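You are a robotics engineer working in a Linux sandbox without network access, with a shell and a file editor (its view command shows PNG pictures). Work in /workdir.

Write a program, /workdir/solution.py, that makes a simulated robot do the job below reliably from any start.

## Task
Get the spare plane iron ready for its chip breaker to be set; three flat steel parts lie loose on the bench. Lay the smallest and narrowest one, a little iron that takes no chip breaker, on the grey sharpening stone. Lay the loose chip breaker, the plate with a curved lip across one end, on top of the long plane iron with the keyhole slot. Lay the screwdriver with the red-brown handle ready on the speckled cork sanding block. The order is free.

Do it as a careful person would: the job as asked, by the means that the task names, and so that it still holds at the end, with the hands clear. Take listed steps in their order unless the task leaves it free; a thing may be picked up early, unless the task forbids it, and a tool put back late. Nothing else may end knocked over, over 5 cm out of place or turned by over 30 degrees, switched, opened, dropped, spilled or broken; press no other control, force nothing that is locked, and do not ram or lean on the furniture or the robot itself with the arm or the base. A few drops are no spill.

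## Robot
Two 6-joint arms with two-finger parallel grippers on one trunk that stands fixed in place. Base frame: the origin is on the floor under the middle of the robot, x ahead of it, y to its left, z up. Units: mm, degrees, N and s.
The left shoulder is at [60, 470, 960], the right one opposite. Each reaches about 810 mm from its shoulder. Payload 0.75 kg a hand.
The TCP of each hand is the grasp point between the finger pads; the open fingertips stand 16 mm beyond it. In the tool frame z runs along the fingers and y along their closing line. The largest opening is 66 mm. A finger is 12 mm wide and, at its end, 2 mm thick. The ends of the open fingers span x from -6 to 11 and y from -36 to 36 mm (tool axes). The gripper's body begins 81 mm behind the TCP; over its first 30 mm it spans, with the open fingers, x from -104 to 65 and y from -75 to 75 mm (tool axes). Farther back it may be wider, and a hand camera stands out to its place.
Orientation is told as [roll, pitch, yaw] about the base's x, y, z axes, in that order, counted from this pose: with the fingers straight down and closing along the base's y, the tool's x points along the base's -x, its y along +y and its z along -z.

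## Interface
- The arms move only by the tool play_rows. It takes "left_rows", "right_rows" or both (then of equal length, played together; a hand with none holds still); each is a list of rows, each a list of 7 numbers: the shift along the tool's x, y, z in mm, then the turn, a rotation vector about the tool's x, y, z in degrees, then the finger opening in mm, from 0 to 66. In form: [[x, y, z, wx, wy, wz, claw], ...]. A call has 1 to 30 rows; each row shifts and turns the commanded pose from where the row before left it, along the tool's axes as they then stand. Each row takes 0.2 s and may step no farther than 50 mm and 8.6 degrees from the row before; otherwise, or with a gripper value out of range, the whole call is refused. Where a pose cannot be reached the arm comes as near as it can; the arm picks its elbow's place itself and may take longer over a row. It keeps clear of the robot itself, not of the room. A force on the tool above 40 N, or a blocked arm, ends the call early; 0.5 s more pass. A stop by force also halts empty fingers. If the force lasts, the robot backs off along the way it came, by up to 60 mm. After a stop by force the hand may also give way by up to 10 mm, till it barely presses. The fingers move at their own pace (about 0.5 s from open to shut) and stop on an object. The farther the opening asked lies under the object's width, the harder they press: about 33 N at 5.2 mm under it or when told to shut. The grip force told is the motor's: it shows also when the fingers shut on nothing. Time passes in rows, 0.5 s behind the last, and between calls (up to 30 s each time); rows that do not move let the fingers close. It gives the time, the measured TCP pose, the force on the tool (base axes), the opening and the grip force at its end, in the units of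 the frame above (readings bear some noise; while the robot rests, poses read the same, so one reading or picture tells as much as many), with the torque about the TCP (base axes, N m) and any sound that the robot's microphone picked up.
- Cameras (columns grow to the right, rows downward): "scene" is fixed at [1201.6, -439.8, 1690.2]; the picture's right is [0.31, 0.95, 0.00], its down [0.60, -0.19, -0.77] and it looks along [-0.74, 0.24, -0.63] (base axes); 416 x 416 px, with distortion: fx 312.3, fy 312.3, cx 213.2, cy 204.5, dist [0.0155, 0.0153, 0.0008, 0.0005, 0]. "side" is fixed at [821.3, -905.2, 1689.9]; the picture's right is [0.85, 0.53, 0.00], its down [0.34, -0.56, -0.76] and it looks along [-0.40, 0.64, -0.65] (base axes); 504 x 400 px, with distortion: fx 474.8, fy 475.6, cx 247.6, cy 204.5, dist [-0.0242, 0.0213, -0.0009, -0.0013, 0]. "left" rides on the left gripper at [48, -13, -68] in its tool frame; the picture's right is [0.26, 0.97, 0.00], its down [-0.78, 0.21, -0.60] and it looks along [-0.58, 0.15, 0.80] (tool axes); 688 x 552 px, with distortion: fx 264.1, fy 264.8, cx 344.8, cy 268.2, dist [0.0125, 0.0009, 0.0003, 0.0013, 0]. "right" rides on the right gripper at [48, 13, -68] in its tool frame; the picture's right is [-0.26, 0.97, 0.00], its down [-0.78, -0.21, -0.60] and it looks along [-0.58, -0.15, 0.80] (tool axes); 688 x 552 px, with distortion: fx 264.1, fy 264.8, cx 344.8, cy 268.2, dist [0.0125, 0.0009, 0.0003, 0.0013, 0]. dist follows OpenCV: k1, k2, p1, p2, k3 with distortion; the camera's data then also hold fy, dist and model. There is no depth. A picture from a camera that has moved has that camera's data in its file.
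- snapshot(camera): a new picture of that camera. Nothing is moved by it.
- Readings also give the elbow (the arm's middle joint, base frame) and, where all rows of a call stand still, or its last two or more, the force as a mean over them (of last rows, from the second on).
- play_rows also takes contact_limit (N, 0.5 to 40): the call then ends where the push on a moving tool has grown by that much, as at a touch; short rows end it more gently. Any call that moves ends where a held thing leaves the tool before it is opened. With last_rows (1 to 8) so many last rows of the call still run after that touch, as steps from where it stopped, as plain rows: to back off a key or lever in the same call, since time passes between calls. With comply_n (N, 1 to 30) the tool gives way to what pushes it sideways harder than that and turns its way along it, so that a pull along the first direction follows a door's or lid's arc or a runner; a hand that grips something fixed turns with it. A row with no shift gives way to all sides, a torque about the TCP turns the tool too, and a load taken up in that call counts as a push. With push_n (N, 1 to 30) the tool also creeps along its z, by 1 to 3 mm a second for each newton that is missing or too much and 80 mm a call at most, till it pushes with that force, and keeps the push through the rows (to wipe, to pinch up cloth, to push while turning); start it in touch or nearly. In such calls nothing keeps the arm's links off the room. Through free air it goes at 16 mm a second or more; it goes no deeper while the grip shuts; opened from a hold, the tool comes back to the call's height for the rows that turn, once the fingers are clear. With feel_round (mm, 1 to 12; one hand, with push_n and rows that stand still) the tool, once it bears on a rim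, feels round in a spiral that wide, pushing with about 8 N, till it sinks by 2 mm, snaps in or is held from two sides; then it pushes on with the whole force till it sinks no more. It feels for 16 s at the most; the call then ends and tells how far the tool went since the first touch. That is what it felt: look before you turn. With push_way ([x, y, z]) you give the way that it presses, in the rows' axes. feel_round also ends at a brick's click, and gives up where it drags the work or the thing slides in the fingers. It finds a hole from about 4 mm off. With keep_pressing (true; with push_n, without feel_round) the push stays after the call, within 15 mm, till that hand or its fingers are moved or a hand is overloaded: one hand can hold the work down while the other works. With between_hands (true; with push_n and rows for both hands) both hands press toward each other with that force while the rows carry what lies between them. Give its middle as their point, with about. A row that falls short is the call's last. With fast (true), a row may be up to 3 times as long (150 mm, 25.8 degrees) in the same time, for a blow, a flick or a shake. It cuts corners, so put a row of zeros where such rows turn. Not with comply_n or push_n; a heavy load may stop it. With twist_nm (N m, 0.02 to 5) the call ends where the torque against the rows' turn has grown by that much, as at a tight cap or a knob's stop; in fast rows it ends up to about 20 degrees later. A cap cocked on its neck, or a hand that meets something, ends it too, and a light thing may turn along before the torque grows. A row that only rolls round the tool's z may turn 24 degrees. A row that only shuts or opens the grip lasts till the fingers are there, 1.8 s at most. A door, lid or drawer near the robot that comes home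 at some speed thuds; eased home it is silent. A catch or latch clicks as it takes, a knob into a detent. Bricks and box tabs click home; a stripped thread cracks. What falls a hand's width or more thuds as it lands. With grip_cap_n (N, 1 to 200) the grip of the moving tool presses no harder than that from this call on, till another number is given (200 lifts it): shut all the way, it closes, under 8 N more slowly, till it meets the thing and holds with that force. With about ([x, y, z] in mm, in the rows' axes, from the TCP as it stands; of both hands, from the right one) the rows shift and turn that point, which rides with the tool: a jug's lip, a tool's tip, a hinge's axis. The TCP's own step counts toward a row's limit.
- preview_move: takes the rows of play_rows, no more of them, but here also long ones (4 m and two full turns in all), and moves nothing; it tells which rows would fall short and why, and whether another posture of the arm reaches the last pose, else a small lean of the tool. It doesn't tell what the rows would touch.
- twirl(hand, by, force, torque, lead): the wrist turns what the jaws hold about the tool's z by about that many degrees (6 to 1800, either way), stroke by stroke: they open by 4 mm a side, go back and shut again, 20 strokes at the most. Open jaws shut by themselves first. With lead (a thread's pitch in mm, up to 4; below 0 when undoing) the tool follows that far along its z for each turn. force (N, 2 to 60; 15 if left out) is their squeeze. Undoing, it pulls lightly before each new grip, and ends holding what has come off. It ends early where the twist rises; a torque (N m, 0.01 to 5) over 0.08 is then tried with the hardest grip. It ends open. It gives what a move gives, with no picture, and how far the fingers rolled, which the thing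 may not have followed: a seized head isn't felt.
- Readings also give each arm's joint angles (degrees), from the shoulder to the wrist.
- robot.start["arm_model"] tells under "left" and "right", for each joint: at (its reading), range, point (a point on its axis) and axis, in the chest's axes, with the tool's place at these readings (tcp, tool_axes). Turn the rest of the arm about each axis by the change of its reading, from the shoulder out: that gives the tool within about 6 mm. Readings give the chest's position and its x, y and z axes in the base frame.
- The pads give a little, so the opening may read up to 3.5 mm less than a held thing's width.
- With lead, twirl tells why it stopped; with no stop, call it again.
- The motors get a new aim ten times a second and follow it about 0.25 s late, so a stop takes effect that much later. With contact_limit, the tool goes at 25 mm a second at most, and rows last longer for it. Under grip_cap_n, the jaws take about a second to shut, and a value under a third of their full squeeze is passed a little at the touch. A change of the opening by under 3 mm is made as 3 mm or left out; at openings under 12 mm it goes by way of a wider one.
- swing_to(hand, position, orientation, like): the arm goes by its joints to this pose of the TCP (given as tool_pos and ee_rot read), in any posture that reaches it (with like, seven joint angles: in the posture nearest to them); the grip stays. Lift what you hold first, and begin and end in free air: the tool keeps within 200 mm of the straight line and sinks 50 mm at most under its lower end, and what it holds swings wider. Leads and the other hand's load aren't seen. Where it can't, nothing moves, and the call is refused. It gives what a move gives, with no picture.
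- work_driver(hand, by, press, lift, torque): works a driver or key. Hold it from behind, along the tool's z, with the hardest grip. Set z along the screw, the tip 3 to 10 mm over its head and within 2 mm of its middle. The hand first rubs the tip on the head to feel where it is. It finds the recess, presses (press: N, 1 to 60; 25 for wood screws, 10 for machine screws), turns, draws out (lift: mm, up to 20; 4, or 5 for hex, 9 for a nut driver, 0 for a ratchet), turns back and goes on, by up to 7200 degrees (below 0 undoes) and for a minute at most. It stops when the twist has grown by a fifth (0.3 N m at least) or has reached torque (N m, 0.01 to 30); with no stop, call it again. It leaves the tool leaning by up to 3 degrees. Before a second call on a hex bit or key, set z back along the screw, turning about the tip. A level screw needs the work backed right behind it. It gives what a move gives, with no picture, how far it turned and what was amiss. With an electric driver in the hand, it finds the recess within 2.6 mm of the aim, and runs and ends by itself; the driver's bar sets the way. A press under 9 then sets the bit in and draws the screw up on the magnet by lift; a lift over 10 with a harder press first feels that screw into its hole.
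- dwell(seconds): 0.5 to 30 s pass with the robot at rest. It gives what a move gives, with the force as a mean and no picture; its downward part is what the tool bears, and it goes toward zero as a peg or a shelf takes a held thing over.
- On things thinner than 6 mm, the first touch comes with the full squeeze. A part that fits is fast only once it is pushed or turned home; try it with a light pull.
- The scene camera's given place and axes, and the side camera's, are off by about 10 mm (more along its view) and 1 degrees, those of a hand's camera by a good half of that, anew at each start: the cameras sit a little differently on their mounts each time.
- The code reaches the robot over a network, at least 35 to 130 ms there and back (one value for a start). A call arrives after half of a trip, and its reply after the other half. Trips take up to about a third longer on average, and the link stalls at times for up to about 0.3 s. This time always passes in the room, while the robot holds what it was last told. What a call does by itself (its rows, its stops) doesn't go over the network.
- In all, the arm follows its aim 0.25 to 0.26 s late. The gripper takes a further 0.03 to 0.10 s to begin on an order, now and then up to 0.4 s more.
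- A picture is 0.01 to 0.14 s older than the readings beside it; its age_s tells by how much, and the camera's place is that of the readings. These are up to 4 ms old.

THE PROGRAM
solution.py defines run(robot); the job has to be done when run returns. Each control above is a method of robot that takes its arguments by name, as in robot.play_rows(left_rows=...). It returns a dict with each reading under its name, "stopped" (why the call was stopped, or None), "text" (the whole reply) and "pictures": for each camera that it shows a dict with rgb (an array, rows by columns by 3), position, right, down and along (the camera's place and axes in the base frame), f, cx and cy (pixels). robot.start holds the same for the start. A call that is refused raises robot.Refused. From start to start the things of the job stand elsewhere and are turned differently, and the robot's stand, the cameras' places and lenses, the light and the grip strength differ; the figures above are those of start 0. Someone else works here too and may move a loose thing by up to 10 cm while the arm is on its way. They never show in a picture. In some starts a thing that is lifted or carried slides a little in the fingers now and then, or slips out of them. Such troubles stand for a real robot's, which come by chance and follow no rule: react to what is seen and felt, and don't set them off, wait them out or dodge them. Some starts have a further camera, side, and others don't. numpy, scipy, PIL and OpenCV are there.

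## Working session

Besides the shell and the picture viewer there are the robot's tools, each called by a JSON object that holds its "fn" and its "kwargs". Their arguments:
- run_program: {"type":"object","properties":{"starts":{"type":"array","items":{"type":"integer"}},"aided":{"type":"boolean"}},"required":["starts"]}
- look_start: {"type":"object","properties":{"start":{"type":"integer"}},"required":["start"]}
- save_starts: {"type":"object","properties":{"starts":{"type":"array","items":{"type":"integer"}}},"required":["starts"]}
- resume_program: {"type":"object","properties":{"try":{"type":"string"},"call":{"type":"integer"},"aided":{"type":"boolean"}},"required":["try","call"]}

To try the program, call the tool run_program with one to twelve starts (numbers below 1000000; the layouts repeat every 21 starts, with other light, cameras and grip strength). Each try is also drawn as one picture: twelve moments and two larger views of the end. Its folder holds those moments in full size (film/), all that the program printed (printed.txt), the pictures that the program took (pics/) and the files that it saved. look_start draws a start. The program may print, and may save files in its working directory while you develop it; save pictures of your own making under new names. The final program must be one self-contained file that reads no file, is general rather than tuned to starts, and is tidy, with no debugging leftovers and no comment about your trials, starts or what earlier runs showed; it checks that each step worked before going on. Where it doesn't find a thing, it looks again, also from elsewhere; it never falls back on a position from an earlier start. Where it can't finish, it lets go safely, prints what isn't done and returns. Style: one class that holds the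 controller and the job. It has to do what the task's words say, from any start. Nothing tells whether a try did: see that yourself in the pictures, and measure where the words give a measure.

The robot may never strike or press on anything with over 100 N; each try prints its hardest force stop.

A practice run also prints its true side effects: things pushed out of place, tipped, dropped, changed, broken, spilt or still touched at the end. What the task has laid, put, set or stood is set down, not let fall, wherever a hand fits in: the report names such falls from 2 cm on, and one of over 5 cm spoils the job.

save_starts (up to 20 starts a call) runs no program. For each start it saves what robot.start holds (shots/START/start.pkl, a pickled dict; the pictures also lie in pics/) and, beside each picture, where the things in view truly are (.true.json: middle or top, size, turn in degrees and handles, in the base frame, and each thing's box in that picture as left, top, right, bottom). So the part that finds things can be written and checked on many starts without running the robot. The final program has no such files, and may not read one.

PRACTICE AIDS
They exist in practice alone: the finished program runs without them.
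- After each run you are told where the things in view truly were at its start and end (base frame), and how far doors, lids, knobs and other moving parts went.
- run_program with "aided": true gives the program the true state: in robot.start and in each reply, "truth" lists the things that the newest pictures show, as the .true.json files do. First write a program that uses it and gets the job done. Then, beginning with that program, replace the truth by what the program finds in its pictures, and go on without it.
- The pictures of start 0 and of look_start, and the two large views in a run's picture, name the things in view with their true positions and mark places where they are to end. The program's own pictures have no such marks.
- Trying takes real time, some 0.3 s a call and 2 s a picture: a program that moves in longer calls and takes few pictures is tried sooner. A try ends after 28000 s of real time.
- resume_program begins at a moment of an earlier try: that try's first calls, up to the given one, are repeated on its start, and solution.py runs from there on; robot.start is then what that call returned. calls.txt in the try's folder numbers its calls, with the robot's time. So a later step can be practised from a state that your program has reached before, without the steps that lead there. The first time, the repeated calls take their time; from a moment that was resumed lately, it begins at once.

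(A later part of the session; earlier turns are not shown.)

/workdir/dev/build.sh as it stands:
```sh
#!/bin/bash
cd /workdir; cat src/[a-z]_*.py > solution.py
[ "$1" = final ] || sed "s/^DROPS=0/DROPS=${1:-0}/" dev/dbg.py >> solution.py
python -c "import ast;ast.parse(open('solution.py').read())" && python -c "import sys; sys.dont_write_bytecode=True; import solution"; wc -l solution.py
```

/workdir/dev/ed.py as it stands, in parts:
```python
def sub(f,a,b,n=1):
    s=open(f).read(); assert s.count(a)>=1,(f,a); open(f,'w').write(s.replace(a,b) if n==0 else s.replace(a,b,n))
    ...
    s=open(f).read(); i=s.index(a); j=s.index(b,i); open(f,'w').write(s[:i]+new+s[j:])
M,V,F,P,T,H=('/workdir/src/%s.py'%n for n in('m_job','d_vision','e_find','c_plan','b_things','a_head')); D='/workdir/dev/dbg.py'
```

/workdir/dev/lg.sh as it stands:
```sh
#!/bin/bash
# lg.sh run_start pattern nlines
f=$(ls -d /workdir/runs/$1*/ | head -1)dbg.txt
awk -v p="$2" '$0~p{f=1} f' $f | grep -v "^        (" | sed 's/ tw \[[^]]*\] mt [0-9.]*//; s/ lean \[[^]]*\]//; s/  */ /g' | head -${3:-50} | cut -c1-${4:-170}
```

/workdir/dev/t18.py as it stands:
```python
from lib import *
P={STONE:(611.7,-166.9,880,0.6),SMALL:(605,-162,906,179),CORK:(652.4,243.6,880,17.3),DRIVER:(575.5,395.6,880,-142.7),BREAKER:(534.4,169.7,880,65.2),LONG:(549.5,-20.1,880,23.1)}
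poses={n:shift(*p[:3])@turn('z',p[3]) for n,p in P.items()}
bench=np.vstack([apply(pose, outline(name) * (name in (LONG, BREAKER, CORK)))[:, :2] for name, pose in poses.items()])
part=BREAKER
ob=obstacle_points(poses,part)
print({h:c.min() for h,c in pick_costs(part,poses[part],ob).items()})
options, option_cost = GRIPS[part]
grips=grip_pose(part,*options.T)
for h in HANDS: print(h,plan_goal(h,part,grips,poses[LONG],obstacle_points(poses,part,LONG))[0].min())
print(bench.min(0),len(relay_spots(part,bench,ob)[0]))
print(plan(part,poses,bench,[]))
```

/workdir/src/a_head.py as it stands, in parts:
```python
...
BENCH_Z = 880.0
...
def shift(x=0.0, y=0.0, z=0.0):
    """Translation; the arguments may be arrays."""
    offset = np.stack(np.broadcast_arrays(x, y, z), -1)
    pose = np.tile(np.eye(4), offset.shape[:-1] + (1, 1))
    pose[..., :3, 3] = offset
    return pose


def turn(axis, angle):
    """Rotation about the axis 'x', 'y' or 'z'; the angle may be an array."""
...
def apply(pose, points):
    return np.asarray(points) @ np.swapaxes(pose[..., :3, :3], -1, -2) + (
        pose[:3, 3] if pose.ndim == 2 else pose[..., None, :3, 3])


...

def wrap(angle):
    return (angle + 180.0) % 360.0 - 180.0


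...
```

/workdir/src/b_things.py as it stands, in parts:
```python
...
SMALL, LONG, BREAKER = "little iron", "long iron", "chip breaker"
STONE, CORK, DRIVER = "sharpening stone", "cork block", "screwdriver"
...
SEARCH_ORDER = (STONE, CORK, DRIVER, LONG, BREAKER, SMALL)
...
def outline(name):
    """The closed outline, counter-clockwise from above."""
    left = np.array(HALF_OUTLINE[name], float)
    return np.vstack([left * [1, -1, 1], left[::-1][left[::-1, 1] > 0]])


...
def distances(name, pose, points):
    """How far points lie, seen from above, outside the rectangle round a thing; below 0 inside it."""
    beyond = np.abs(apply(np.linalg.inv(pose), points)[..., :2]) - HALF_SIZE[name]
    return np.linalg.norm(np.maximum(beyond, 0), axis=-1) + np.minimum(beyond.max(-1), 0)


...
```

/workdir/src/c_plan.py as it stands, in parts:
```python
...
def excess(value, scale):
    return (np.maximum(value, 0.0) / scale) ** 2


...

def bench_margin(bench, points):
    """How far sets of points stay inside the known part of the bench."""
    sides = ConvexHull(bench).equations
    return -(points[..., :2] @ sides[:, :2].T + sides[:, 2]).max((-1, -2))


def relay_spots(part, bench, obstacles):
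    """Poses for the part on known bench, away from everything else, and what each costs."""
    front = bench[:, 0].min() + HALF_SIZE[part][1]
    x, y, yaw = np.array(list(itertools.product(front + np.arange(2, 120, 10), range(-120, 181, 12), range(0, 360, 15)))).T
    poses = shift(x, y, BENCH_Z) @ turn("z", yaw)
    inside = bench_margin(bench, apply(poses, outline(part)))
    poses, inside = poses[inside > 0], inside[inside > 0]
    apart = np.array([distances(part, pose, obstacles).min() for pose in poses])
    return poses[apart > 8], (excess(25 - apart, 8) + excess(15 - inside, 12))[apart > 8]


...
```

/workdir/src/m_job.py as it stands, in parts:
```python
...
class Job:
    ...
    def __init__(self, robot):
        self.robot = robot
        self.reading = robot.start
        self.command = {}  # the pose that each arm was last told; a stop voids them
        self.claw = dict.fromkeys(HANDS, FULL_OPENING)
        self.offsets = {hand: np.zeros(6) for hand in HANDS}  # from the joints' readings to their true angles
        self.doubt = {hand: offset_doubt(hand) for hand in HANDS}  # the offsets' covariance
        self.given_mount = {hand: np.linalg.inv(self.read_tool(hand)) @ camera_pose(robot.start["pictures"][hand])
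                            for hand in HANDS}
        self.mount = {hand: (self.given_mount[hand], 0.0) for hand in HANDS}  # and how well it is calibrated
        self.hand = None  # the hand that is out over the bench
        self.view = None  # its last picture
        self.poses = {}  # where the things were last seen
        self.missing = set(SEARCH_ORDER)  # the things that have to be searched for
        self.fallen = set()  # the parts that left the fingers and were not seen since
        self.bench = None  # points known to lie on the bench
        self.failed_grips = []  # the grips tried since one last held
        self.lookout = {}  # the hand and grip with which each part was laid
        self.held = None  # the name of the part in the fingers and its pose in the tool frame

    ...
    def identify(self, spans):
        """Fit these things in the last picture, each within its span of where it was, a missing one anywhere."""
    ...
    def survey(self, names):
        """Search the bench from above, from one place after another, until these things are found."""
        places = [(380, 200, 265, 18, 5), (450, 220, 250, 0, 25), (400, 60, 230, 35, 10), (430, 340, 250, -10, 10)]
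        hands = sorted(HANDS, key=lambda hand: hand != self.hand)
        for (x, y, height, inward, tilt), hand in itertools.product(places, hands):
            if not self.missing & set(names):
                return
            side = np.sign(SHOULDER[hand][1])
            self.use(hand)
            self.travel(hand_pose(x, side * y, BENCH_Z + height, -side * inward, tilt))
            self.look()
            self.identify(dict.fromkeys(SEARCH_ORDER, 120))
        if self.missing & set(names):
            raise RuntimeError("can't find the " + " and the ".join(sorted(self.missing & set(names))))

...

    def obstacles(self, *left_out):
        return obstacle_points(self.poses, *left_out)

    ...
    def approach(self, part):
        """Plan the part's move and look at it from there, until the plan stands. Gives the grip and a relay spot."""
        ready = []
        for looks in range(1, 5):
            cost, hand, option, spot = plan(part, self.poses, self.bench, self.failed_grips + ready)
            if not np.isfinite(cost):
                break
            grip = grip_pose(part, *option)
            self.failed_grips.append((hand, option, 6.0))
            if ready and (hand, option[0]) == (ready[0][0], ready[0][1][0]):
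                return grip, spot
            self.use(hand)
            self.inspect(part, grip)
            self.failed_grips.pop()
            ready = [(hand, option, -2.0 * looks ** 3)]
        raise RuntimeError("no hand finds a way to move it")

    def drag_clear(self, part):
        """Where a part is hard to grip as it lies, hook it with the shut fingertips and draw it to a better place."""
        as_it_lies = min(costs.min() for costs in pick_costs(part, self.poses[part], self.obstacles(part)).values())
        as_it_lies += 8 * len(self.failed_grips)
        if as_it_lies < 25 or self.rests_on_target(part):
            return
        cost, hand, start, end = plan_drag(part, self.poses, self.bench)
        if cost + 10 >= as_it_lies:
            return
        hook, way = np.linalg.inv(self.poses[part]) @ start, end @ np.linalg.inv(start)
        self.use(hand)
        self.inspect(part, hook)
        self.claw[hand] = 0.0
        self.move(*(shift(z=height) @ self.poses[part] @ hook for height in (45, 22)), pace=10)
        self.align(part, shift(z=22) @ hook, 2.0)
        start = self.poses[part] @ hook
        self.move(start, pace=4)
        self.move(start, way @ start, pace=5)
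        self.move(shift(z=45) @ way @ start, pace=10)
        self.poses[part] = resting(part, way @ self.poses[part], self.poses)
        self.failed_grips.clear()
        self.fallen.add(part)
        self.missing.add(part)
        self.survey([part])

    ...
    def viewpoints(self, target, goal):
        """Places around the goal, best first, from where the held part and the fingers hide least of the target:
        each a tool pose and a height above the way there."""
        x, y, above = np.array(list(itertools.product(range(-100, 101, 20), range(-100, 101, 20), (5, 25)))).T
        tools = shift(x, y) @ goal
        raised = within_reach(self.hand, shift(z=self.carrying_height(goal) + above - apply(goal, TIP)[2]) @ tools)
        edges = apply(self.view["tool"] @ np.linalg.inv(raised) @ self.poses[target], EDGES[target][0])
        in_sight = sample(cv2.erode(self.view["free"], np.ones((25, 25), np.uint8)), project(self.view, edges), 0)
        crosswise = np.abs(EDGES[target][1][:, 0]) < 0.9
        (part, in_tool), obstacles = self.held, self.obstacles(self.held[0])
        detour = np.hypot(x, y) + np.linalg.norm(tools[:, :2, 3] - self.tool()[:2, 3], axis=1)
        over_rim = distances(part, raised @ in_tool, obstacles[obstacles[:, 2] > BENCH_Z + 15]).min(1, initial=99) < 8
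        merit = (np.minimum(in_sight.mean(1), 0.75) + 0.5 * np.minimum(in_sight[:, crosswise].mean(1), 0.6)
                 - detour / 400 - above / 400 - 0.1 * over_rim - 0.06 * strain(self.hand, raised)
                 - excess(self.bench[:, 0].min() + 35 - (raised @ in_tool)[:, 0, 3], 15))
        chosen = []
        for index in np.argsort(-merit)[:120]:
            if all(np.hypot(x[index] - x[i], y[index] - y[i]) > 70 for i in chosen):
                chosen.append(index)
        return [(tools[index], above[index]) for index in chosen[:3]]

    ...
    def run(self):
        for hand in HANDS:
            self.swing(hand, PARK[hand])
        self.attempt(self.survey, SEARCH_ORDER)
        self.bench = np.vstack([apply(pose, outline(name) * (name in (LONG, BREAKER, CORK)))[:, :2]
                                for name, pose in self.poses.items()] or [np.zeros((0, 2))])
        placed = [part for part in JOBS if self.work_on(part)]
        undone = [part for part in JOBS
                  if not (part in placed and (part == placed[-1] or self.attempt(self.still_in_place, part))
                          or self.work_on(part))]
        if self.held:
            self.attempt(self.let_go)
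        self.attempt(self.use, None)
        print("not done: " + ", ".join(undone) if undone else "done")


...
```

```bash
cd /workdir; cat dev/ed.py; cat > tmp/e1.py <<'E'
import sys; sys.path.insert(0,'/workdir/dev')
from ed import *
sub(P,'''def bench_margin(bench, points):''','''def known_bench(poses):
    """Points that surely lie on the bench where these things do: some lie wholly on it, the rest at least by their middle."""
    return np.vstack([apply(pose, outline(name) * (1 if name in (LONG, BREAKER, CORK) else 0.1))[:, :2]
                      for name, pose in poses.items()])


def bench_margin(bench, points):''')
sub(P,'''    x, y, yaw = np.array(list(itertools.product(front + np.arange(2, 120, 10), range(-120, 181, 12), range(0, 360, 15)))).T
    poses = shift(x, y, BENCH_Z) @ turn("z", yaw)
    inside = bench_margin(bench, apply(poses, outline(part)))
    poses, inside = poses[inside > 0], inside[inside > 0]
    apart = np.array([distances(part, pose, obstacles).min() for pose in poses])
    return poses[apart > 8], (excess(25 - apart, 8) + excess(15 - inside, 12))[apart > 8]
''','''    x, y, yaw = combinations(front + np.arange(-8, 120, 10), range(-120, 181, 12), range(0, 360, 15)).T
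    poses = shift(x, y, BENCH_Z) @ turn("z", yaw)
    poses = poses[bench_margin(bench, apply(poses, 0.3 * outline(part))) > 0]
    inside = bench_margin(bench, apply(poses, outline(part)))
    apart = np.array([distances(part, pose, obstacles).min() for pose in poses])
    return poses[apart > 8], (excess(25 - apart, 8) + excess(15 - inside, 12) + 5 * (inside < 0))[apart > 8]
''')
sub(H,'''def wrap(angle):''','''def combinations(*values):
    """One row for each way to choose from these lists of values."""
    return np.array(list(itertools.product(*values)), float)


def wrap(angle):''')
sub(M,'''        self.bench = None  # points known to lie on the bench
''','''        self.first_poses = {}  # where they were first found
''')
sub(M,'''            self.identify(dict.fromkeys(SEARCH_ORDER, 120))
''','''            self.identify(dict.fromkeys(SEARCH_ORDER, 120))
            self.first_poses = {**self.poses, **self.first_poses}
''')
sub(M,'''        self.bench = np.vstack([apply(pose, outline(name) * (name in (LONG, BREAKER, CORK)))[:, :2]
                                for name, pose in self.poses.items()] or [np.zeros((0, 2))])
''','')
s=open(M).read()
s=s.replace('self.bench[','self.bench()[').replace('self.bench,','self.bench(),').replace('self.bench)','self.bench())')
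s=s.replace('''    def obstacles(self, *left_out):''','''    def bench(self):
        return known_bench(self.first_poses)

    def obstacles(self, *left_out):''')
open(M,'w').write(s)
E
python tmp/e1.py; grep -n "itertools.product" src/*.py | cut -c1-170
```

```text
def sub(f,a,b,n=1):
    s=open(f).read(); assert s.count(a)>=1,(f,a); open(f,'w').write(s.replace(a,b) if n==0 else s.replace(a,b,n))
def between(f,a,b,new):
    s=open(f).read(); i=s.index(a); j=s.index(b,i); open(f,'w').write(s[:i]+new+s[j:])
M,V,F,P,T,H=('/workdir/src/%s.py'%n for n in('m_job','d_vision','e_find','c_plan','b_things','a_head')); D='/workdir/dev/dbg.py'
src/a_head.py:76:    return np.array(list(itertools.product(*values)), float)
src/b_things.py:86:    grid = np.array(list(itertools.product(np.linspace(-1, 1, 15), np.linspace(-1, 1, 7), [0]))) * [*HALF_SIZE[name], 0]
src/c_plan.py:61:    grid = itertools.product(range(-40, 41, 10), (-8, 0, 8), range(0, 360, 10))
src/c_plan.py:76:    options = np.array(list(itertools.product((0, 180), range(5, 46, 5), offsets)), float)
src/c_plan.py:160:    for angle, length in itertools.product(range(0, 360, 20), range(25, 126, 20)):
src/c_plan.py:167:        direction, tilt = np.array(list(itertools.product(range(0, 360, 15), range(10, 46, 5))), float).T
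src/d_vision.py:198:    offsets = np.array(list(itertools.product(np.arange(-16.5, 17, 1.5), repeat=3)))
src/e_find.py:94:    for yaw, scale in itertools.product(range(0, 360 if name == DRIVER else 180, 6), (0.9, 1.0, 1.1)):
src/e_find.py:127:        on_stone = itertools.product(range(-42, 43, 14), (0, -13, 13), variants)
src/e_find.py:151:    steps = sorted(itertools.product(range(-36, 37, 18), range(-48, 49, 12), (0, -18, 18)), key=np.linalg.norm)
src/m_job.py:218:        for pitch, slack, tilt in ((0, 3, 3), (0, 8, 6), *itertools.product((12, -12, 24, -24, 36, -36), [6], [6])):
src/m_job.py:232:        for (x, y, height, inward, tilt), hand in itertools.product(places, hands):
src/m_job.py:393:        x, y, above = np.array(list(itertools.product(range(-100, 101, 20), range(-100, 101, 20), (5, 25)))).T
```

```bash
cd /workdir; cat > tmp/e2.py <<'E'
import sys; sys.path.insert(0,'/workdir/dev')
from ed import *
sub(T,'np.array(list(itertools.product(np.linspace(-1, 1, 15), np.linspace(-1, 1, 7), [0])))','combinations(np.linspace(-1, 1, 15), np.linspace(-1, 1, 7), [0])')
sub(P,'''    grid = itertools.product(range(-40, 41, 10), (-8, 0, 8), range(0, 360, 10))
    x, y, yaw = np.array(list(grid), float).T
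''','''    x, y, yaw = combinations(range(-40, 41, 10), (-8, 0, 8), range(0, 360, 10)).T
''')
sub(P,'np.array(list(itertools.product((0, 180), range(5, 46, 5), offsets)), float)','combinations((0, 180), range(5, 46, 5), offsets)')
sub(P,'np.array(list(itertools.product(range(0, 360, 15), range(10, 46, 5))), float).T','combinations(range(0, 360, 15), range(10, 46, 5)).T')
sub(V,'np.array(list(itertools.product(np.arange(-16.5, 17, 1.5), repeat=3)))','combinations(*[np.arange(-16.5, 17, 1.5)] * 3)')
sub(M,'np.array(list(itertools.product(range(-100, 101, 20), range(-100, 101, 20), (5, 25)))).T','combinations(range(-100, 101, 20), range(-100, 101, 20), (5, 25)).T')
E
python tmp/e2.py; sed -i 's/^bench=.*/bench=known_bench(poses)/' dev/t18.py; (cd dev; time python t18.py); dev/build.sh 0
```

```text
{'left': np.float64(1.2341497568468924), 'right': np.float64(inf)}
left inf
right 0.0
[ 459.97 -170.81] 1855
(np.float64(19.658424632236304), 'left', array([180.,  25.,   0.]), array([[  0.26,  -0.97,   0.  , 517.37],
       [  0.97,   0.26,   0.  ,  96.  ],
       [  0.  ,   0.  ,   1.  , 880.  ],
       [  0.  ,   0.  ,   0.  ,   1.  ]]))
1396 solution.py
real	0m3.234s
user	0m1.838s
sys	0m0.342s
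```

{"fn": "run_program", "kwargs": {"starts": [16,18,19,20,3,24,33,38], "aided": true}}

```text
start 16: the program ran to its end; ended at 195 s after 131 calls; force stops 0; side effects: none; picture: runs/015_start16/film.png
truly, at the start (base frame, mm): block plane iron middle [510.0, 30.0, 881.0], turned -59.0 degrees; diamond sharpening stone middle [559.0, -168.0, 893.0], turned 98.0 degrees; spare chip breaker middle [440.0, 173.0, 888.0], turned 0.0 degrees; spare iron middle [504.0, -32.0, 881.0], turned -63.0 degrees; chip breaker screwdriver middle [483.0, 310.0, 890.0], turned 92.0 degrees; sanding block middle [549.0, 165.0, 895.0], turned -14.0 degrees; spare chip breaker screw middle [440.0, 192.0, 883.0], turned to 179.9 degrees (shut 0.0, open 180.0); smoothing plane lateral lever middle [515.0, -415.0, 985.0], turned to 0.0 degrees (shut -24.0, open 24.0); smoothing plane cam lever middle [512.0, -438.0, 988.0], turned to -0.0 degrees (shut 0.0, open 95.0); beeswax block middle [560.0, 450.0, 891.0], turned 70.0 degrees
truly, at the end (base frame, mm): block plane iron middle [564.0, -163.0, 907.0], turned -82.0 degrees; diamond sharpening stone middle [559.0, -168.0, 893.0], turned 98.0 degrees; spare chip breaker middle [492.0, -37.0, 891.0], turned -63.0 degrees; spare iron middle [504.0, -32.0, 881.0], turned -63.0 degrees; chip breaker screwdriver middle [571.0, 159.0, 920.0], turned 76.0 degrees; sanding block middle [549.0, 165.0, 895.0], turned -14.0 degrees; smoothing plane cam lever middle [512.0, -438.0, 988.0], turned to -0.0 degrees (shut 0.0, open 95.0); smoothing plane lateral lever middle [515.0, -415.0, 985.0], turned to 0.0 degrees (shut -24.0, open 24.0); smoothing plane iron middle [508.0, -459.0, 950.0], turned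 -8.0 degrees; smoothing plane lever cap middle [505.0, -485.0, 939.0], turned -8.0 degrees; smoothing plane chip breaker middle [505.0, -483.0, 932.0], turned -8.0 degrees; smoothing plane middle [507.0, -466.0, 942.0], turned -8.0 degrees; smoothing plane depth wheel middle [510.0, -446.0, 914.0], turned to 60.0 degrees (shut -120.0, open 240.0); jack plane cam lever middle [613.0, -415.0, 988.0], turned to -0.0 degrees (shut 0.0, open 95.0); jack plane lateral lever middle [616.0, -392.0, 986.0], turned to 0.0 degrees (shut -24.0, open 24.0); beeswax block middle [560.0, 450.0, 891.0], turned 70.0 degrees
truly, parts that move: spare chip breaker screw turns from 0 (shut) to 180 (open) degrees: 179.9 at the start, 177.6 to 179.9 on the way, 177.8 at the end; smoothing plane lateral lever turns from -24 (shut) to 24 (open) degrees: 0 at the start, 0 to 0 on the way, 0 at the end; smoothing plane cam lever turns from 0 (shut) to 95 (open) degrees: -0 at the start, -0 to -0 on the way, -0 at the end; smoothing plane depth wheel turns from -120 (shut) to 240 (open) degrees: 60 at the start, 60 to 60 on the way, 60 at the end; jack plane cam lever turns from 0 (shut) to 95 (open) degrees: -0 at the start, -0 to -0 on the way, -0 at the end; jack plane lateral lever turns from -24 (shut) to 24 (open) degrees: 0 at the start, 0 to 0 on the way, 0 at the end; short jack plane depth wheel turns from -120 (shut) to 240 (open) degrees: 60 at the start, 60 to 60 on the way, 60 at the end; short jack plane cam lever turns from 0 (shut) to 95 (open) degrees: -0 at the start, -0 to -0 on the way, -0 at the end
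done

start 18: the program ran to its end; ended at 222 s after 129 calls; force stops 0; side effects: none; picture: runs/015_start18/film.png
truly, at the start (base frame, mm): block plane iron middle [434.0, -76.0, 881.0], turned -18.0 degrees; diamond sharpening stone middle [540.0, -270.0, 893.0], turned 90.0 degrees; spare chip breaker middle [440.0, 73.0, 888.0], turned 0.0 degrees; spare iron middle [504.0, -132.0, 881.0], turned -63.0 degrees; chip breaker screwdriver middle [356.0, 274.0, 890.0], turned -76.0 degrees; sanding block middle [555.0, 73.0, 895.0], turned -137.0 degrees; spare chip breaker screw middle [440.0, 92.0, 883.0], turned to 179.9 degrees (shut 0.0, open 180.0); beeswax block middle [560.0, 350.0, 891.0], turned 70.0 degrees
truly, at the end (base frame, mm): block plane iron middle [533.0, -268.0, 907.0], turned -90.0 degrees; diamond sharpening stone middle [540.0, -270.0, 893.0], turned 90.0 degrees; spare chip breaker middle [497.0, -134.0, 891.0], turned -63.0 degrees; spare iron middle [504.0, -132.0, 881.0], turned -63.0 degrees; chip breaker screwdriver middle [581.0, 74.0, 920.0], turned 103.0 degrees; sanding block middle [555.0, 73.0, 895.0], turned -137.0 degrees; smoothing plane lateral lever middle [515.0, -515.0, 985.0], turned to 0.0 degrees (shut -24.0, open 24.0); smoothing plane cam lever middle [512.0, -538.0, 988.0], turned to -0.0 degrees (shut 0.0, open 95.0); smoothing plane iron middle [508.0, -559.0, 950.0], turned -8.0 degrees; smoothing plane depth wheel middle [510.0, -546.0, 914.0], turned to 60.0 degrees (shut -120.0, open 240.0); smoothing plane middle [507.0, -566.0, 942.0], turned -8.0 degrees; smoothing plane lever cap middle [505.0, -585.0, 939.0], turned -8.0 degrees; beeswax block middle [560.0, 350.0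, 891.0], turned 70.0 degrees; smoothing plane chip breaker middle [505.0, -583.0, 932.0], turned -8.0 degrees; jack plane cam lever middle [613.0, -515.0, 988.0], turned to -0.0 degrees (shut 0.0, open 95.0); jack plane iron middle [609.0, -535.0, 950.0], turned -9.0 degrees
truly, parts that move: spare chip breaker screw turns from 0 (shut) to 180 (open) degrees: 179.9 at the start, 177.8 to 179.9 on the way, 177.8 at the end; jack plane lateral lever turns from -24 (shut) to 24 (open) degrees: 0 at the start, 0 to 0 on the way, 0 at the end; jack plane cam lever turns from 0 (shut) to 95 (open) degrees: -0 at the start, -0 to -0 on the way, -0 at the end; jack plane depth wheel turns from -120 (shut) to 240 (open) degrees: 60 at the start, 60 to 60 on the way, 60 at the end; smoothing plane lateral lever turns from -24 (shut) to 24 (open) degrees: 0 at the start, 0 to 0 on the way, 0 at the end; smoothing plane cam lever turns from 0 (shut) to 95 (open) degrees: -0 at the start, -0 to -0 on the way, -0 at the end; smoothing plane depth wheel turns from -120 (shut) to 240 (open) degrees: 60 at the start, 60 to 60 on the way, 60 at the end; short jack plane lateral lever turns from -24 (shut) to 24 (open) degrees: 0 at the start, 0 to 0 on the way, 0 at the end
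f failed: can't find the screwdriver
transfer failed: stopped in row 7 (right hand): the held thing left the tool
done

start 19: the program ran to its end; ended at 156 s after 96 calls; force stops 0; side effects: none; picture: runs/015_start19/film.png
truly, at the start (base frame, mm): block plane iron middle [463.0, -73.0, 881.0], turned 117.0 degrees; diamond sharpening stone middle [540.0, -270.0, 893.0], turned 90.0 degrees; spare chip breaker middle [440.0, 73.0, 888.0], turned 0.0 degrees; spare iron middle [504.0, -132.0, 881.0], turned -63.0 degrees; chip breaker screwdriver middle [423.0, 274.0, 890.0], turned -169.0 degrees; sanding block middle [548.0, 220.0, 895.0], turned -138.0 degrees; spare chip breaker screw middle [440.0, 92.0, 883.0], turned to 179.9 degrees (shut 0.0, open 180.0); beeswax block middle [560.0, 350.0, 891.0], turned 70.0 degrees
truly, at the end (base frame, mm): block plane iron middle [543.0, -266.0, 907.0], turned 90.0 degrees; diamond sharpening stone middle [540.0, -270.0, 893.0], turned 90.0 degrees; spare chip breaker middle [496.0, -134.0, 891.0], turned -63.0 degrees; spare iron middle [504.0, -132.0, 881.0], turned -63.0 degrees; chip breaker screwdriver middle [567.0, 231.0, 920.0], turned 122.0 degrees; sanding block middle [548.0, 220.0, 895.0], turned -138.0 degrees; smoothing plane lateral lever middle [515.0, -515.0, 985.0], turned to 0.0 degrees (shut -24.0, open 24.0); smoothing plane cam lever middle [512.0, -538.0, 988.0], turned to -0.0 degrees (shut 0.0, open 95.0); smoothing plane iron middle [508.0, -559.0, 950.0], turned -8.0 degrees; smoothing plane depth wheel middle [510.0, -546.0, 914.0], turned to 60.0 degrees (shut -120.0, open 240.0); smoothing plane middle [507.0, -566.0, 942.0], turned -8.0 degrees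; smoothing plane lever cap middle [505.0, -585.0, 939.0], turned -8.0 degrees; smoothing plane chip breaker middle [505.0, -583.0, 932.0], turned -8.0 degrees; jack plane cam lever middle [613.0, -515.0, 988.0], turned to -0.0 degrees (shut 0.0, open 95.0); beeswax block middle [560.0, 350.0, 891.0], turned 70.0 degrees; jack plane iron middle [609.0, -535.0, 950.0], turned -9.0 degrees
truly, parts that move: spare chip breaker screw turns from 0 (shut) to 180 (open) degrees: 179.9 at the start, 179.9 to 180 on the way, 180 at the end; smoothing plane depth wheel turns from -120 (shut) to 240 (open) degrees: 60 at the start, 60 to 60 on the way, 60 at the end; smoothing plane lateral lever turns from -24 (shut) to 24 (open) degrees: 0 at the start, 0 to 0 on the way, 0 at the end; smoothing plane cam lever turns from 0 (shut) to 95 (open) degrees: -0 at the start, -0 to -0 on the way, -0 at the end; jack plane cam lever turns from 0 (shut) to 95 (open) degrees: -0 at the start, -0 to -0 on the way, -0 at the end; short jack plane depth wheel turns from -120 (shut) to 240 (open) degrees: 60 at the start, 60 to 60 on the way, 60 at the end; short jack plane cam lever turns from 0 (shut) to 95 (open) degrees: -0 at the start, -0 to -0 on the way, -0 at the end; jack plane depth wheel turns from -120 (shut) to 240 (open) degrees: 60 at the start, 60 to 60 on the way, 60 at the end
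done

start 20: the program ran to its end; ended at 253 s after 153 calls; force stops 0; side effects: none; picture: runs/015_start20/film.png
truly, at the start (base frame, mm): block plane iron middle [451.0, 73.0, 881.0], turned 92.0 degrees; diamond sharpening stone middle [492.0, -170.0, 893.0], turned 86.0 degrees; spare chip breaker middle [440.0, 173.0, 888.0], turned 0.0 degrees; spare iron middle [504.0, -32.0, 881.0], turned -63.0 degrees; chip breaker screwdriver middle [565.0, 338.0, 890.0], turned -62.0 degrees; sanding block middle [610.0, 207.0, 895.0], turned 139.0 degrees; spare chip breaker screw middle [440.0, 192.0, 883.0], turned to 179.9 degrees (shut 0.0, open 180.0); beeswax block middle [560.0, 450.0, 891.0], turned 70.0 degrees; smoothing plane lateral lever middle [515.0, -415.0, 985.0], turned to 0.0 degrees (shut -24.0, open 24.0); smoothing plane cam lever middle [512.0, -438.0, 988.0], turned to -0.0 degrees (shut 0.0, open 95.0)
truly, at the end (base frame, mm): block plane iron middle [489.0, -168.0, 907.0], turned -93.0 degrees; diamond sharpening stone middle [492.0, -170.0, 893.0], turned 86.0 degrees; spare chip breaker middle [495.0, -34.0, 891.0], turned -63.0 degrees; spare iron middle [504.0, -32.0, 881.0], turned -63.0 degrees; chip breaker screwdriver middle [584.0, 235.0, 920.0], turned -131.0 degrees; sanding block middle [610.0, 207.0, 895.0], turned 139.0 degrees; smoothing plane cam lever middle [512.0, -438.0, 988.0], turned to -0.0 degrees (shut 0.0, open 95.0); smoothing plane lateral lever middle [515.0, -415.0, 985.0], turned to 0.0 degrees (shut -24.0, open 24.0); smoothing plane iron middle [508.0, -459.0, 950.0], turned -8.0 degrees; smoothing plane lever cap middle [505.0, -485.0, 939.0], turned -8.0 degrees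; smoothing plane chip breaker middle [505.0, -483.0, 932.0], turned -8.0 degrees; smoothing plane middle [507.0, -466.0, 942.0], turned -8.0 degrees; smoothing plane depth wheel middle [510.0, -446.0, 914.0], turned to 60.0 degrees (shut -120.0, open 240.0); jack plane cam lever middle [613.0, -415.0, 988.0], turned to -0.0 degrees (shut 0.0, open 95.0); jack plane lateral lever middle [616.0, -392.0, 986.0], turned to 0.0 degrees (shut -24.0, open 24.0); beeswax block middle [560.0, 450.0, 891.0], turned 70.0 degrees
truly, parts that move: spare chip breaker screw turns from 0 (shut) to 180 (open) degrees: 179.9 at the start, 179.3 to 180 on the way, 179.3 at the end; smoothing plane lateral lever turns from -24 (shut) to 24 (open) degrees: 0 at the start, 0 to 0 on the way, 0 at the end; smoothing plane cam lever turns from 0 (shut) to 95 (open) degrees: -0 at the start, -0 to -0 on the way, -0 at the end; smoothing plane depth wheel turns from -120 (shut) to 240 (open) degrees: 60 at the start, 60 to 60 on the way, 60 at the end; jack plane cam lever turns from 0 (shut) to 95 (open) degrees: -0 at the start, -0 to -0 on the way, -0 at the end; jack plane lateral lever turns from -24 (shut) to 24 (open) degrees: 0 at the start, 0 to 0 on the way, 0 at the end; short jack plane depth wheel turns from -120 (shut) to 240 (open) degrees: 60 at the start, 60 to 60 on the way, 60 at the end; short jack plane cam lever turns from 0 (shut) to 95 (open) degrees: -0 at the start, -0 to -0 on the way, -0 at the end
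transfer failed: it has moved
done

start 3: the program ran to its end; ended at 222 s after 130 calls; force stops 0; side effects: none; picture: runs/015_start3/film.png
truly, at the start (base frame, mm): block plane iron middle [473.0, -13.0, 881.0], turned 161.0 degrees; diamond sharpening stone middle [598.0, -221.0, 893.0], turned -89.0 degrees; spare chip breaker middle [440.0, 123.0, 888.0], turned 0.0 degrees; spare iron middle [504.0, -82.0, 881.0], turned -63.0 degrees; chip breaker screwdriver middle [421.0, 274.0, 890.0], turned -56.0 degrees; sanding block middle [601.0, 100.0, 895.0], turned -144.0 degrees; smoothing plane lever cap middle [505.0, -535.0, 939.0], turned -8.0 degrees; smoothing plane chip breaker middle [505.0, -533.0, 932.0], turned -8.0 degrees; poplar batten middle [549.0, -636.0, 884.0], turned -7.0 degrees; smoothing plane iron middle [508.0, -509.0, 950.0], turned -8.0 degrees; smoothing plane cam lever middle [512.0, -488.0, 988.0], turned to -0.0 degrees (shut 0.0, open 95.0); smoothing plane middle [507.0, -516.0, 942.0], turned -8.0 degrees; smoothing plane depth wheel middle [510.0, -496.0, 914.0], turned to 60.0 degrees (shut -120.0, open 240.0); smoothing plane lateral lever middle [515.0, -465.0, 985.0], turned to 0.0 degrees (shut -24.0, open 24.0); jack plane lever cap middle [605.0, -511.0, 939.0], turned -9.0 degrees; jack plane chip breaker middle [606.0, -508.0, 933.0], turned -9.0 degrees
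truly, at the end (base frame, mm): block plane iron middle [560.0, -211.0, 907.0], turned 89.0 degrees; diamond sharpening stone middle [598.0, -221.0, 893.0], turned -89.0 degrees; spare chip breaker middle [495.0, -84.0, 890.0], turned -63.0 degrees; spare iron middle [504.0, -79.0, 881.0], turned -63.0 degrees; chip breaker screwdriver middle [616.0, 105.0, 920.0], turned 105.0 degrees; sanding block middle [601.0, 101.0, 895.0], turned -144.0 degrees; smoothing plane lateral lever middle [515.0, -465.0, 985.0], turned to 0.0 degrees (shut -24.0, open 24.0); smoothing plane cam lever middle [512.0, -488.0, 988.0], turned to -0.0 degrees (shut 0.0, open 95.0); smoothing plane iron middle [508.0, -509.0, 950.0], turned -8.0 degrees; smoothing plane lever cap middle [505.0, -535.0, 939.0], turned -8.0 degrees; smoothing plane middle [507.0, -516.0, 942.0], turned -8.0 degrees; smoothing plane depth wheel middle [510.0, -496.0, 914.0], turned to 60.0 degrees (shut -120.0, open 240.0); smoothing plane chip breaker middle [505.0, -533.0, 932.0], turned -8.0 degrees; jack plane cam lever middle [613.0, -465.0, 988.0], turned to -0.0 degrees (shut 0.0, open 95.0); jack plane lateral lever middle [616.0, -442.0, 986.0], turned to 0.0 degrees (shut -24.0, open 24.0); beeswax block middle [560.0, 400.0, 891.0], turned 70.0 degrees
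truly, parts that move: smoothing plane cam lever turns from 0 (shut) to 95 (open) degrees: -0 at the start, -0 to -0 on the way, -0 at the end; smoothing plane depth wheel turns from -120 (shut) to 240 (open) degrees: 60 at the start, 60 to 60 on the way, 60 at the end; smoothing plane lateral lever turns from -24 (shut) to 24 (open) degrees: 0 at the start, 0 to 0 on the way, 0 at the end; jack plane cam lever turns from 0 (shut) to 95 (open) degrees: -0 at the start, -0 to -0 on the way, -0 at the end; jack plane lateral lever turns from -24 (shut) to 24 (open) degrees: 0 at the start, 0 to 0 on the way, 0 at the end; spare chip breaker screw turns from 0 (shut) to 180 (open) degrees: 179.9 at the start, 177.5 to 179.9 on the way, 177.8 at the end; jack plane depth wheel turns from -120 (shut) to 240 (open) degrees: 60 at the start, 60 to 60 on the way, 60 at the end; short jack plane depth wheel turns from -120 (shut) to 240 (open) degrees: 60 at the start, 60 to 60 on the way, 60 at the end
done

start 24: the program ran to its end; ended at 331 s after 223 calls; force stops 1, the hardest at 40 N; side effects: none; picture: runs/015_start24/film.png
truly, at the start (base frame, mm): block plane iron middle [473.0, -13.0, 881.0], turned 161.0 degrees; diamond sharpening stone middle [598.0, -221.0, 893.0], turned -89.0 degrees; spare chip breaker middle [440.0, 123.0, 888.0], turned 0.0 degrees; spare iron middle [504.0, -82.0, 881.0], turned -63.0 degrees; chip breaker screwdriver middle [421.0, 274.0, 890.0], turned -56.0 degrees; sanding block middle [601.0, 100.0, 895.0], turned -144.0 degrees; smoothing plane iron middle [508.0, -509.0, 950.0], turned -8.0 degrees; smoothing plane middle [507.0, -516.0, 942.0], turned -8.0 degrees; jack plane cam lever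 middle [613.0, -465.0, 988.0], turned to -0.0 degrees (shut 0.0, open 95.0); smoothing plane lever cap middle [505.0, -535.0, 939.0], turned -8.0 degrees
truly, at the end (base frame, mm): block plane iron middle [577.0, -215.0, 907.0], turned 90.0 degrees; diamond sharpening stone middle [598.0, -221.0, 893.0], turned -89.0 degrees; spare chip breaker middle [495.0, -88.0, 891.0], turned -63.0 degrees; spare iron middle [504.0, -82.0, 881.0], turned -63.0 degrees; chip breaker screwdriver middle [576.0, 94.0, 920.0], turned -84.0 degrees; sanding block middle [601.0, 106.0, 895.0], turned -144.0 degrees; smoothing plane lateral lever middle [515.0, -465.0, 985.0], turned to 0.0 degrees (shut -24.0, open 24.0); smoothing plane cam lever middle [512.0, -488.0, 988.0], turned to -0.0 degrees (shut 0.0, open 95.0); smoothing plane iron middle [508.0, -509.0, 950.0], turned -8.0 degrees; smoothing plane lever cap middle [505.0, -535.0, 939.0], turned -8.0 degrees; smoothing plane middle [507.0, -516.0, 942.0], turned -8.0 degrees; smoothing plane depth wheel middle [510.0, -496.0, 914.0], turned to 60.0 degrees (shut -120.0, open 240.0); smoothing plane chip breaker middle [505.0, -533.0, 932.0], turned -8.0 degrees; jack plane cam lever middle [613.0, -465.0, 988.0], turned to -0.0 degrees (shut 0.0, open 95.0); beeswax block middle [560.0, 400.0, 891.0], turned 70.0 degrees; jack plane iron middle [609.0, -485.0, 950.0], turned -9.0 degrees
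truly, parts that move: jack plane cam lever turns from 0 (shut) to 95 (open) degrees: -0 at the start, -0 to -0 on the way, -0 at the end; jack plane depth wheel turns from -120 (shut) to 240 (open) degrees: 60 at the start, 60 to 60 on the way, 60 at the end; spare chip breaker screw turns from 0 (shut) to 180 (open) degrees: 179.9 at the start, 178.2 to 180 on the way, 180 at the end; smoothing plane lateral lever turns from -24 (shut) to 24 (open) degrees: 0 at the start, 0 to 0 on the way, 0 at the end; smoothing plane cam lever turns from 0 (shut) to 95 (open) degrees: -0 at the start, -0 to -0 on the way, -0 at the end; jack plane lateral lever turns from -24 (shut) to 24 (open) degrees: 0 at the start, 0 to 0 on the way, 0 at the end; smoothing plane depth wheel turns from -120 (shut) to 240 (open) degrees: 60 at the start, 60 to 60 on the way, 60 at the end; short jack plane cam lever turns from 0 (shut) to 95 (open) degrees: -0 at the start, -0 to -0 on the way, -0 at the end
transfer failed: stopped in row 9 (right hand): the held thing left the tool
transfer failed: stopped in row 8 (left hand): the held thing left the tool
transfer failed: the long iron isn't where it was
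transfer failed: stopped in row 4 (right hand): the held thing left the tool
transfer failed: it isn't where it was
done

start 33: the program ran to its end; ended at 189 s after 119 calls; force stops 0; side effects: none; picture: runs/015_start33/film.png
truly, at the start (base frame, mm): block plane iron middle [604.0, -53.0, 881.0], turned -63.0 degrees; diamond sharpening stone middle [629.0, -251.0, 893.0], turned 89.0 degrees; spare chip breaker middle [490.0, 73.0, 888.0], turned 0.0 degrees; spare iron middle [554.0, -132.0, 881.0], turned -63.0 degrees; chip breaker screwdriver middle [465.0, 333.0, 890.0], turned 124.0 degrees; sanding block middle [679.0, 155.0, 895.0], turned 7.0 degrees
truly, at the end (base frame, mm): block plane iron middle [625.0, -241.0, 907.0], turned -92.0 degrees; diamond sharpening stone middle [629.0, -251.0, 893.0], turned 89.0 degrees; spare chip breaker middle [547.0, -135.0, 891.0], turned -63.0 degrees; spare iron middle [554.0, -132.0, 881.0], turned -63.0 degrees; chip breaker screwdriver middle [692.0, 153.0, 920.0], turned 76.0 degrees; sanding block middle [679.0, 156.0, 895.0], turned 7.0 degrees; smoothing plane lateral lever middle [565.0, -515.0, 985.0], turned to 0.0 degrees (shut -24.0, open 24.0); smoothing plane cam lever middle [562.0, -538.0, 988.0], turned to -0.0 degrees (shut 0.0, open 95.0); smoothing plane iron middle [558.0, -559.0, 950.0], turned -8.0 degrees; smoothing plane depth wheel middle [560.0, -546.0, 914.0], turned to 60.0 degrees (shut -120.0, open 240.0); smoothing plane middle [557.0, -566.0, 942.0], turned -8.0 degrees; smoothing plane lever cap middle [555.0, -585.0, 939.0], turned -8.0 degrees; smoothing plane chip breaker middle [555.0, -583.0, 932.0], turned -8.0 degrees; beeswax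 block middle [610.0, 350.0, 891.0], turned 70.0 degrees; jack plane cam lever middle [663.0, -515.0, 988.0], turned to -0.0 degrees (shut 0.0, open 95.0); jack plane iron middle [659.0, -535.0, 950.0], turned -9.0 degrees
truly, parts that move: smoothing plane lateral lever turns from -24 (shut) to 24 (open) degrees: 0 at the start, 0 to 0 on the way, 0 at the end; smoothing plane depth wheel turns from -120 (shut) to 240 (open) degrees: 60 at the start, 60 to 60 on the way, 60 at the end; spare chip breaker screw turns from 0 (shut) to 180 (open) degrees: 179.9 at the start, 179.9 to 180 on the way, 180 at the end; smoothing plane cam lever turns from 0 (shut) to 95 (open) degrees: -0 at the start, -0 to -0 on the way, -0 at the end; short jack plane depth wheel turns from -120 (shut) to 240 (open) degrees: 60 at the start, 60 to 60 on the way, 60 at the end; short jack plane cam lever turns from 0 (shut) to 95 (open) degrees: -0 at the start, -0 to -0 on the way, -0 at the end; short jack plane lateral lever turns from -24 (shut) to 24 (open) degrees: 0 at the start, 0 to 0 on the way, 0 at the end; jack plane depth wheel turns from -120 (shut) to 240 (open) degrees: 60 at the start, 60 to 60 on the way, 60 at the end
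done

start 38: the program ran to its end; ended at 283 s after 183 calls; force stops 1, the hardest at 40 N; side effects: none; picture: runs/015_start38/film.png
truly, at the start (base frame, mm): block plane iron middle [518.0, -10.0, 881.0], turned -128.0 degrees; diamond sharpening stone middle [540.0, -218.0, 893.0], turned 86.0 degrees; spare chip breaker middle [490.0, 123.0, 888.0], turned 0.0 degrees; spare iron middle [554.0, -82.0, 881.0], turned -63.0 degrees; chip breaker screwdriver middle [487.0, 399.0, 890.0], turned 168.0 degrees; sanding block middle [594.0, 121.0, 895.0], turned 128.0 degrees; spare chip breaker screw middle [490.0, 142.0, 883.0], turned to 179.9 degrees (shut 0.0, open 180.0); beeswax block middle [610.0, 400.0, 891.0], turned 70.0 degrees
truly, at the end (base frame, mm): block plane iron middle [536.0, -204.0, 907.0], turned -94.0 degrees; diamond sharpening stone middle [540.0, -218.0, 893.0], turned 86.0 degrees; spare chip breaker middle [550.0, -84.0, 890.0], turned -64.0 degrees; spare iron middle [554.0, -82.0, 881.0], turned -63.0 degrees; chip breaker screwdriver middle [613.0, 107.0, 920.0], turned 49.0 degrees; sanding block middle [594.0, 121.0, 895.0], turned 128.0 degrees; smoothing plane cam lever middle [562.0, -488.0, 988.0], turned to -0.0 degrees (shut 0.0, open 95.0); smoothing plane iron middle [558.0, -509.0, 950.0], turned -8.0 degrees; smoothing plane lever cap middle [555.0, -535.0, 939.0], turned -8.0 degrees; smoothing plane middle [557.0, -516.0, 942.0], turned -8.0 degrees; smoothing plane depth wheel middle [560.0, -496.0, 914.0], turned to 60.0 degrees (shut -120.0, open 240.0); smoothing plane chip breaker middle [555.0, -533.0, 932.0], turned -8.0 degrees; jack plane cam lever middle [663.0,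 -465.0, 988.0], turned to -0.0 degrees (shut 0.0, open 95.0); beeswax block middle [610.0, 400.0, 891.0], turned 70.0 degrees; jack plane iron middle [659.0, -485.0, 950.0], turned -9.0 degrees; jack plane lever cap middle [655.0, -511.0, 939.0], turned -9.0 degrees
truly, parts that move: spare chip breaker screw turns from 0 (shut) to 180 (open) degrees: 179.9 at the start, 179.3 to 180 on the way, 179.7 at the end; smoothing plane lateral lever turns from -24 (shut) to 24 (open) degrees: 0 at the start, 0 to 0 on the way, 0 at the end; smoothing plane cam lever turns from 0 (shut) to 95 (open) degrees: -0 at the start, -0 to -0 on the way, -0 at the end; smoothing plane depth wheel turns from -120 (shut) to 240 (open) degrees: 60 at the start, 60 to 60 on the way, 60 at the end; jack plane depth wheel turns from -120 (shut) to 240 (open) degrees: 60 at the start, 60 to 60 on the way, 60 at the end; short jack plane depth wheel turns from -120 (shut) to 240 (open) degrees: 60 at the start, 60 to 60 on the way, 60 at the end; short jack plane cam lever turns from 0 (shut) to 95 (open) degrees: -0 at the start, -0 to -0 on the way, -0 at the end; short jack plane lateral lever turns from -24 (shut) to 24 (open) degrees: 0 at the start, 0 to 0 on the way, 0 at the end
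transfer failed: it has moved
done
```

```bash
cd /workdir; dev/lg.sh 015_start18 "survey" 48 130; cat dev/sv.py | head -40
```

```text
[ 2 3.1] == survey 
[ 4 5.5] see l tip [ 379. 199.9 1147.3] dir -18 F [-14.3 13.3 -16. ] w 66.0
 cork bloc q0.95 at [541.4 59.4 879.5 41.5] d 
 chip brea q1.00 at [429.4 63.9 880.6 88.5] d 
 little ir q0.95 at [420.4 -87.9 881.3 70.8] d 
[ 7 14.4] see r tip [ 381.3 -201.6 1146.8] dir 18 F [-15.1 -14.1 -17.8] w 66.0
 chip brea q1.00 at [452. 72.2 880.9 84.3] d [ 8.9 -22.4 0.4 -4.2]
 little ir q1.00 at [430.5 -79.5 883.9 66.7] d [11.2 -6.7 2.6 -4.1]
 sharpenin q1.00 at [ 516.8 -279.6 872.8 174.8] d 
 long iron q1.00 at [ 495.5 -140.1 875.4 22. ] d 
[ 10 21.4] see l tip [ 450.6 219.5 1132.8] dir 0 F [-8. 7.6 -5.6] w 66.0
 cork bloc q0.92 at [544.7 64.9 878.4 41.8] d [ 6.1 1.9 -1.1 0.2]
[ 13 27.6] see r tip [ 450.3 -220.2 1132.9] dir 2 F [-12.7 -12. -12.1] w 66.0
 sharpenin q1.00 at [ 523.9 -271.1 871.5 176.1] d [-6.3 -9.2 -1.4 1.3]
 cork bloc q0.86 at [563. 61.2 889.3 38.9] d [ 11.2 -14.9 10.9 -2.9]
 long iron q0.94 at [ 498.7 -131.9 879.8 22.9] d [6. 6.5 4.4 0.9]
[ 16 36.2] see l tip [ 381. 81.9 1114. ] dir -35 F [-7.7 11.1 -5.8] w 66.0
 cork bloc q0.88 at [550.4 63.4 875.1 41.5] d [ -8.4 9.7 -14.2 2.6]
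 chip brea q1.00 at [435.4 67.1 877.9 88.1] d [-6.7 16. -3. 3.8]
 little ir q0.99 at [423.9 -80.5 883.3 70.1] d [-3.5 5.6 -0.7 3.4]
 long iron q0.90 at [ 491.4 -140.2 882. 25.5] d [-10. -4.8 2.2 2.6]
[ 19 44.8] see r tip [ 382.3 -80.2 1111.7] dir 35 F [-14.3 -16. -13.4] w 66.0
 sharpenin q0.97 at [ 519.4 -280.1 876.4 176.4] d [3.8 9.3 4.9 0.3]
 cork bloc q1.00 at [561. 58.5 870.4 39.3] d [ 4.7 -10.7 -4.7 -2.2]
 chip brea q1.00 at [444. 64.5 879.2 86.2] d [-2.3 -8.6 1.3 -1.9]
 little ir q1.00 at [428.1 -84. 881.3 68.7] d [-1.9 -5.1 -2. -1.4]
 long iron q1.00 at [ 494.1 -143.6 877.7 23.5] d [ 1. -4.2 -4.3 -2. ]
[ 22 51.0] see l tip [ 428.8 340.1 1133.8] dir 10 F [-13. 7. -11.5] w 66.0
 cork bloc q0.95 at [547.7 60.5 878.8 40.5] d [-9. 10. 8.4 1.2]
[ 25 56.4] see r tip [ 430.2 -342. 1130.9] dir -10 F [-14.4 -6.5 -11.7] w 66.0
 sharpenin q0.98 at [ 538.5 -276.5 881.1 176. ] d [-18.8 -4.8 4.7 -0.4]
 long iron q0.93 at [ 508.9 -139.4 888.8 23.2] d [15.3 -2.1 11. -0.3]
f failed: can't find the screwdriver
[ 25 56.4] == survey 
 plan little iron 0.0 right [0. 5. 0.] None
[ 25 56.4] == inspect little iron
[ 27 61.9] see r tip [427.1 -87.9 956.4] dir 69 F [-18. -18.9 -7.6] w 66.0
 cork bloc q1.00 at [570.1 59.4 874.4 38.9] d [ 16.3 -15.4 -4.4 -1.6]
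 chip brea q1.00 at [453.1 65.1 880.2 85.8] d [ 1.2 -9.1 1. -0.4]
 little ir q1.00 at [436.9 -83. 881.4 68. ] d [ 4.2 -7.8 0.1 -0.7]
 long iron q0.92 at [ 503.5 -142.9 878.9 23.1] d [-6.4 -1.1 -9.9 -0.2]
 plan little iron -2.0 right [0. 5. 0.] None
[ 27 61.9] == grasp little iron
[ 28 64.0] settle [-0.8 0.2 -0.7] -> [-0.8 0.2 -0.7] [-0. -0.1 -0.6] 0
[ 29 64.0] see r tip [436.9 -82.6 910.5] dir 69 F [4.9 4.8 7.2] w 66.0
 cork bloc q0.99 at [571.7 60.3 875.7 39. ] d [ 1.8 -0.3 1.3 0.1]
 chip brea q0.95 at [454.9 66.7 879.7 86.2] d [ 1.7 -1.7 -0.5 0.3]
 little ir q1.00 at [438.8 -82.4 881.2 68.1] d [ 1.2 -1.5 -0.2 0.1]
# sv.py run_start n1 n2 ... : show logged views with expected (blue), found (green), held (yellow)
from lib import *
def getview(r):
    v=dict(r['view']); v.pop('q',None); v['channels']=colour_channels(v['rgb']); v['free']=np.zeros(v['rgb'].shape[:2],np.uint8); v['free'][4:-4,4:-4]=1
    for h in finger_hulls(r['w']): hide(v,apply(v['tool'],h),3)
    return v
def draw(im,v,n,P,c):
    for p in project(v,apply(P,edges_seen(n,(np.linalg.inv(P)@v['camera'])[:3,3])[0])):
        if abs(p).max()<2000: cv2.circle(im,(int(p[0]*4),int(p[1]*4)),4,c,-1,cv2.LINE_AA,2)
_C={}
def loglist(run):
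    if run not in _C: _C[run]=pickle.load(open(glob.glob('/workdir/runs/%s/log.pkl'%run)[0],'rb'))
    L=_C[run]; return L['views'] if isinstance(L,dict) else L
if __name__=='__main__':
    ims=[]
    for a in sys.argv[1:]:
        if '_' in a: run=a; continue
        r=[r for r in loglist(run) if r['n']==int(a)][0]; v=getview(r); im=v['rgb'][:,:,::-1].copy()
        for n,P in r['before'].items():
            if n not in r['found'] and not(r['held'] and r['held'][0]==n): draw(im,v,n,P,(255,80,0))
        for n,P in r['found'].items(): draw(im,v,n,P,(0,255,0))
        if r.get('held2'): draw(im,v,r['held2'][0],v['tool']@r['held2'][1],(0,255,255))
        im=im[:380].copy(); cv2.putText(im,f"{run} {a} {r['tag']}",(5,370),0,0.6,(0,255,255),2); ims.append(im)
    cv2.imwrite('/workdir/tmp/m1.png',mont(ims,min(3,len(ims)),(620,342)))
```

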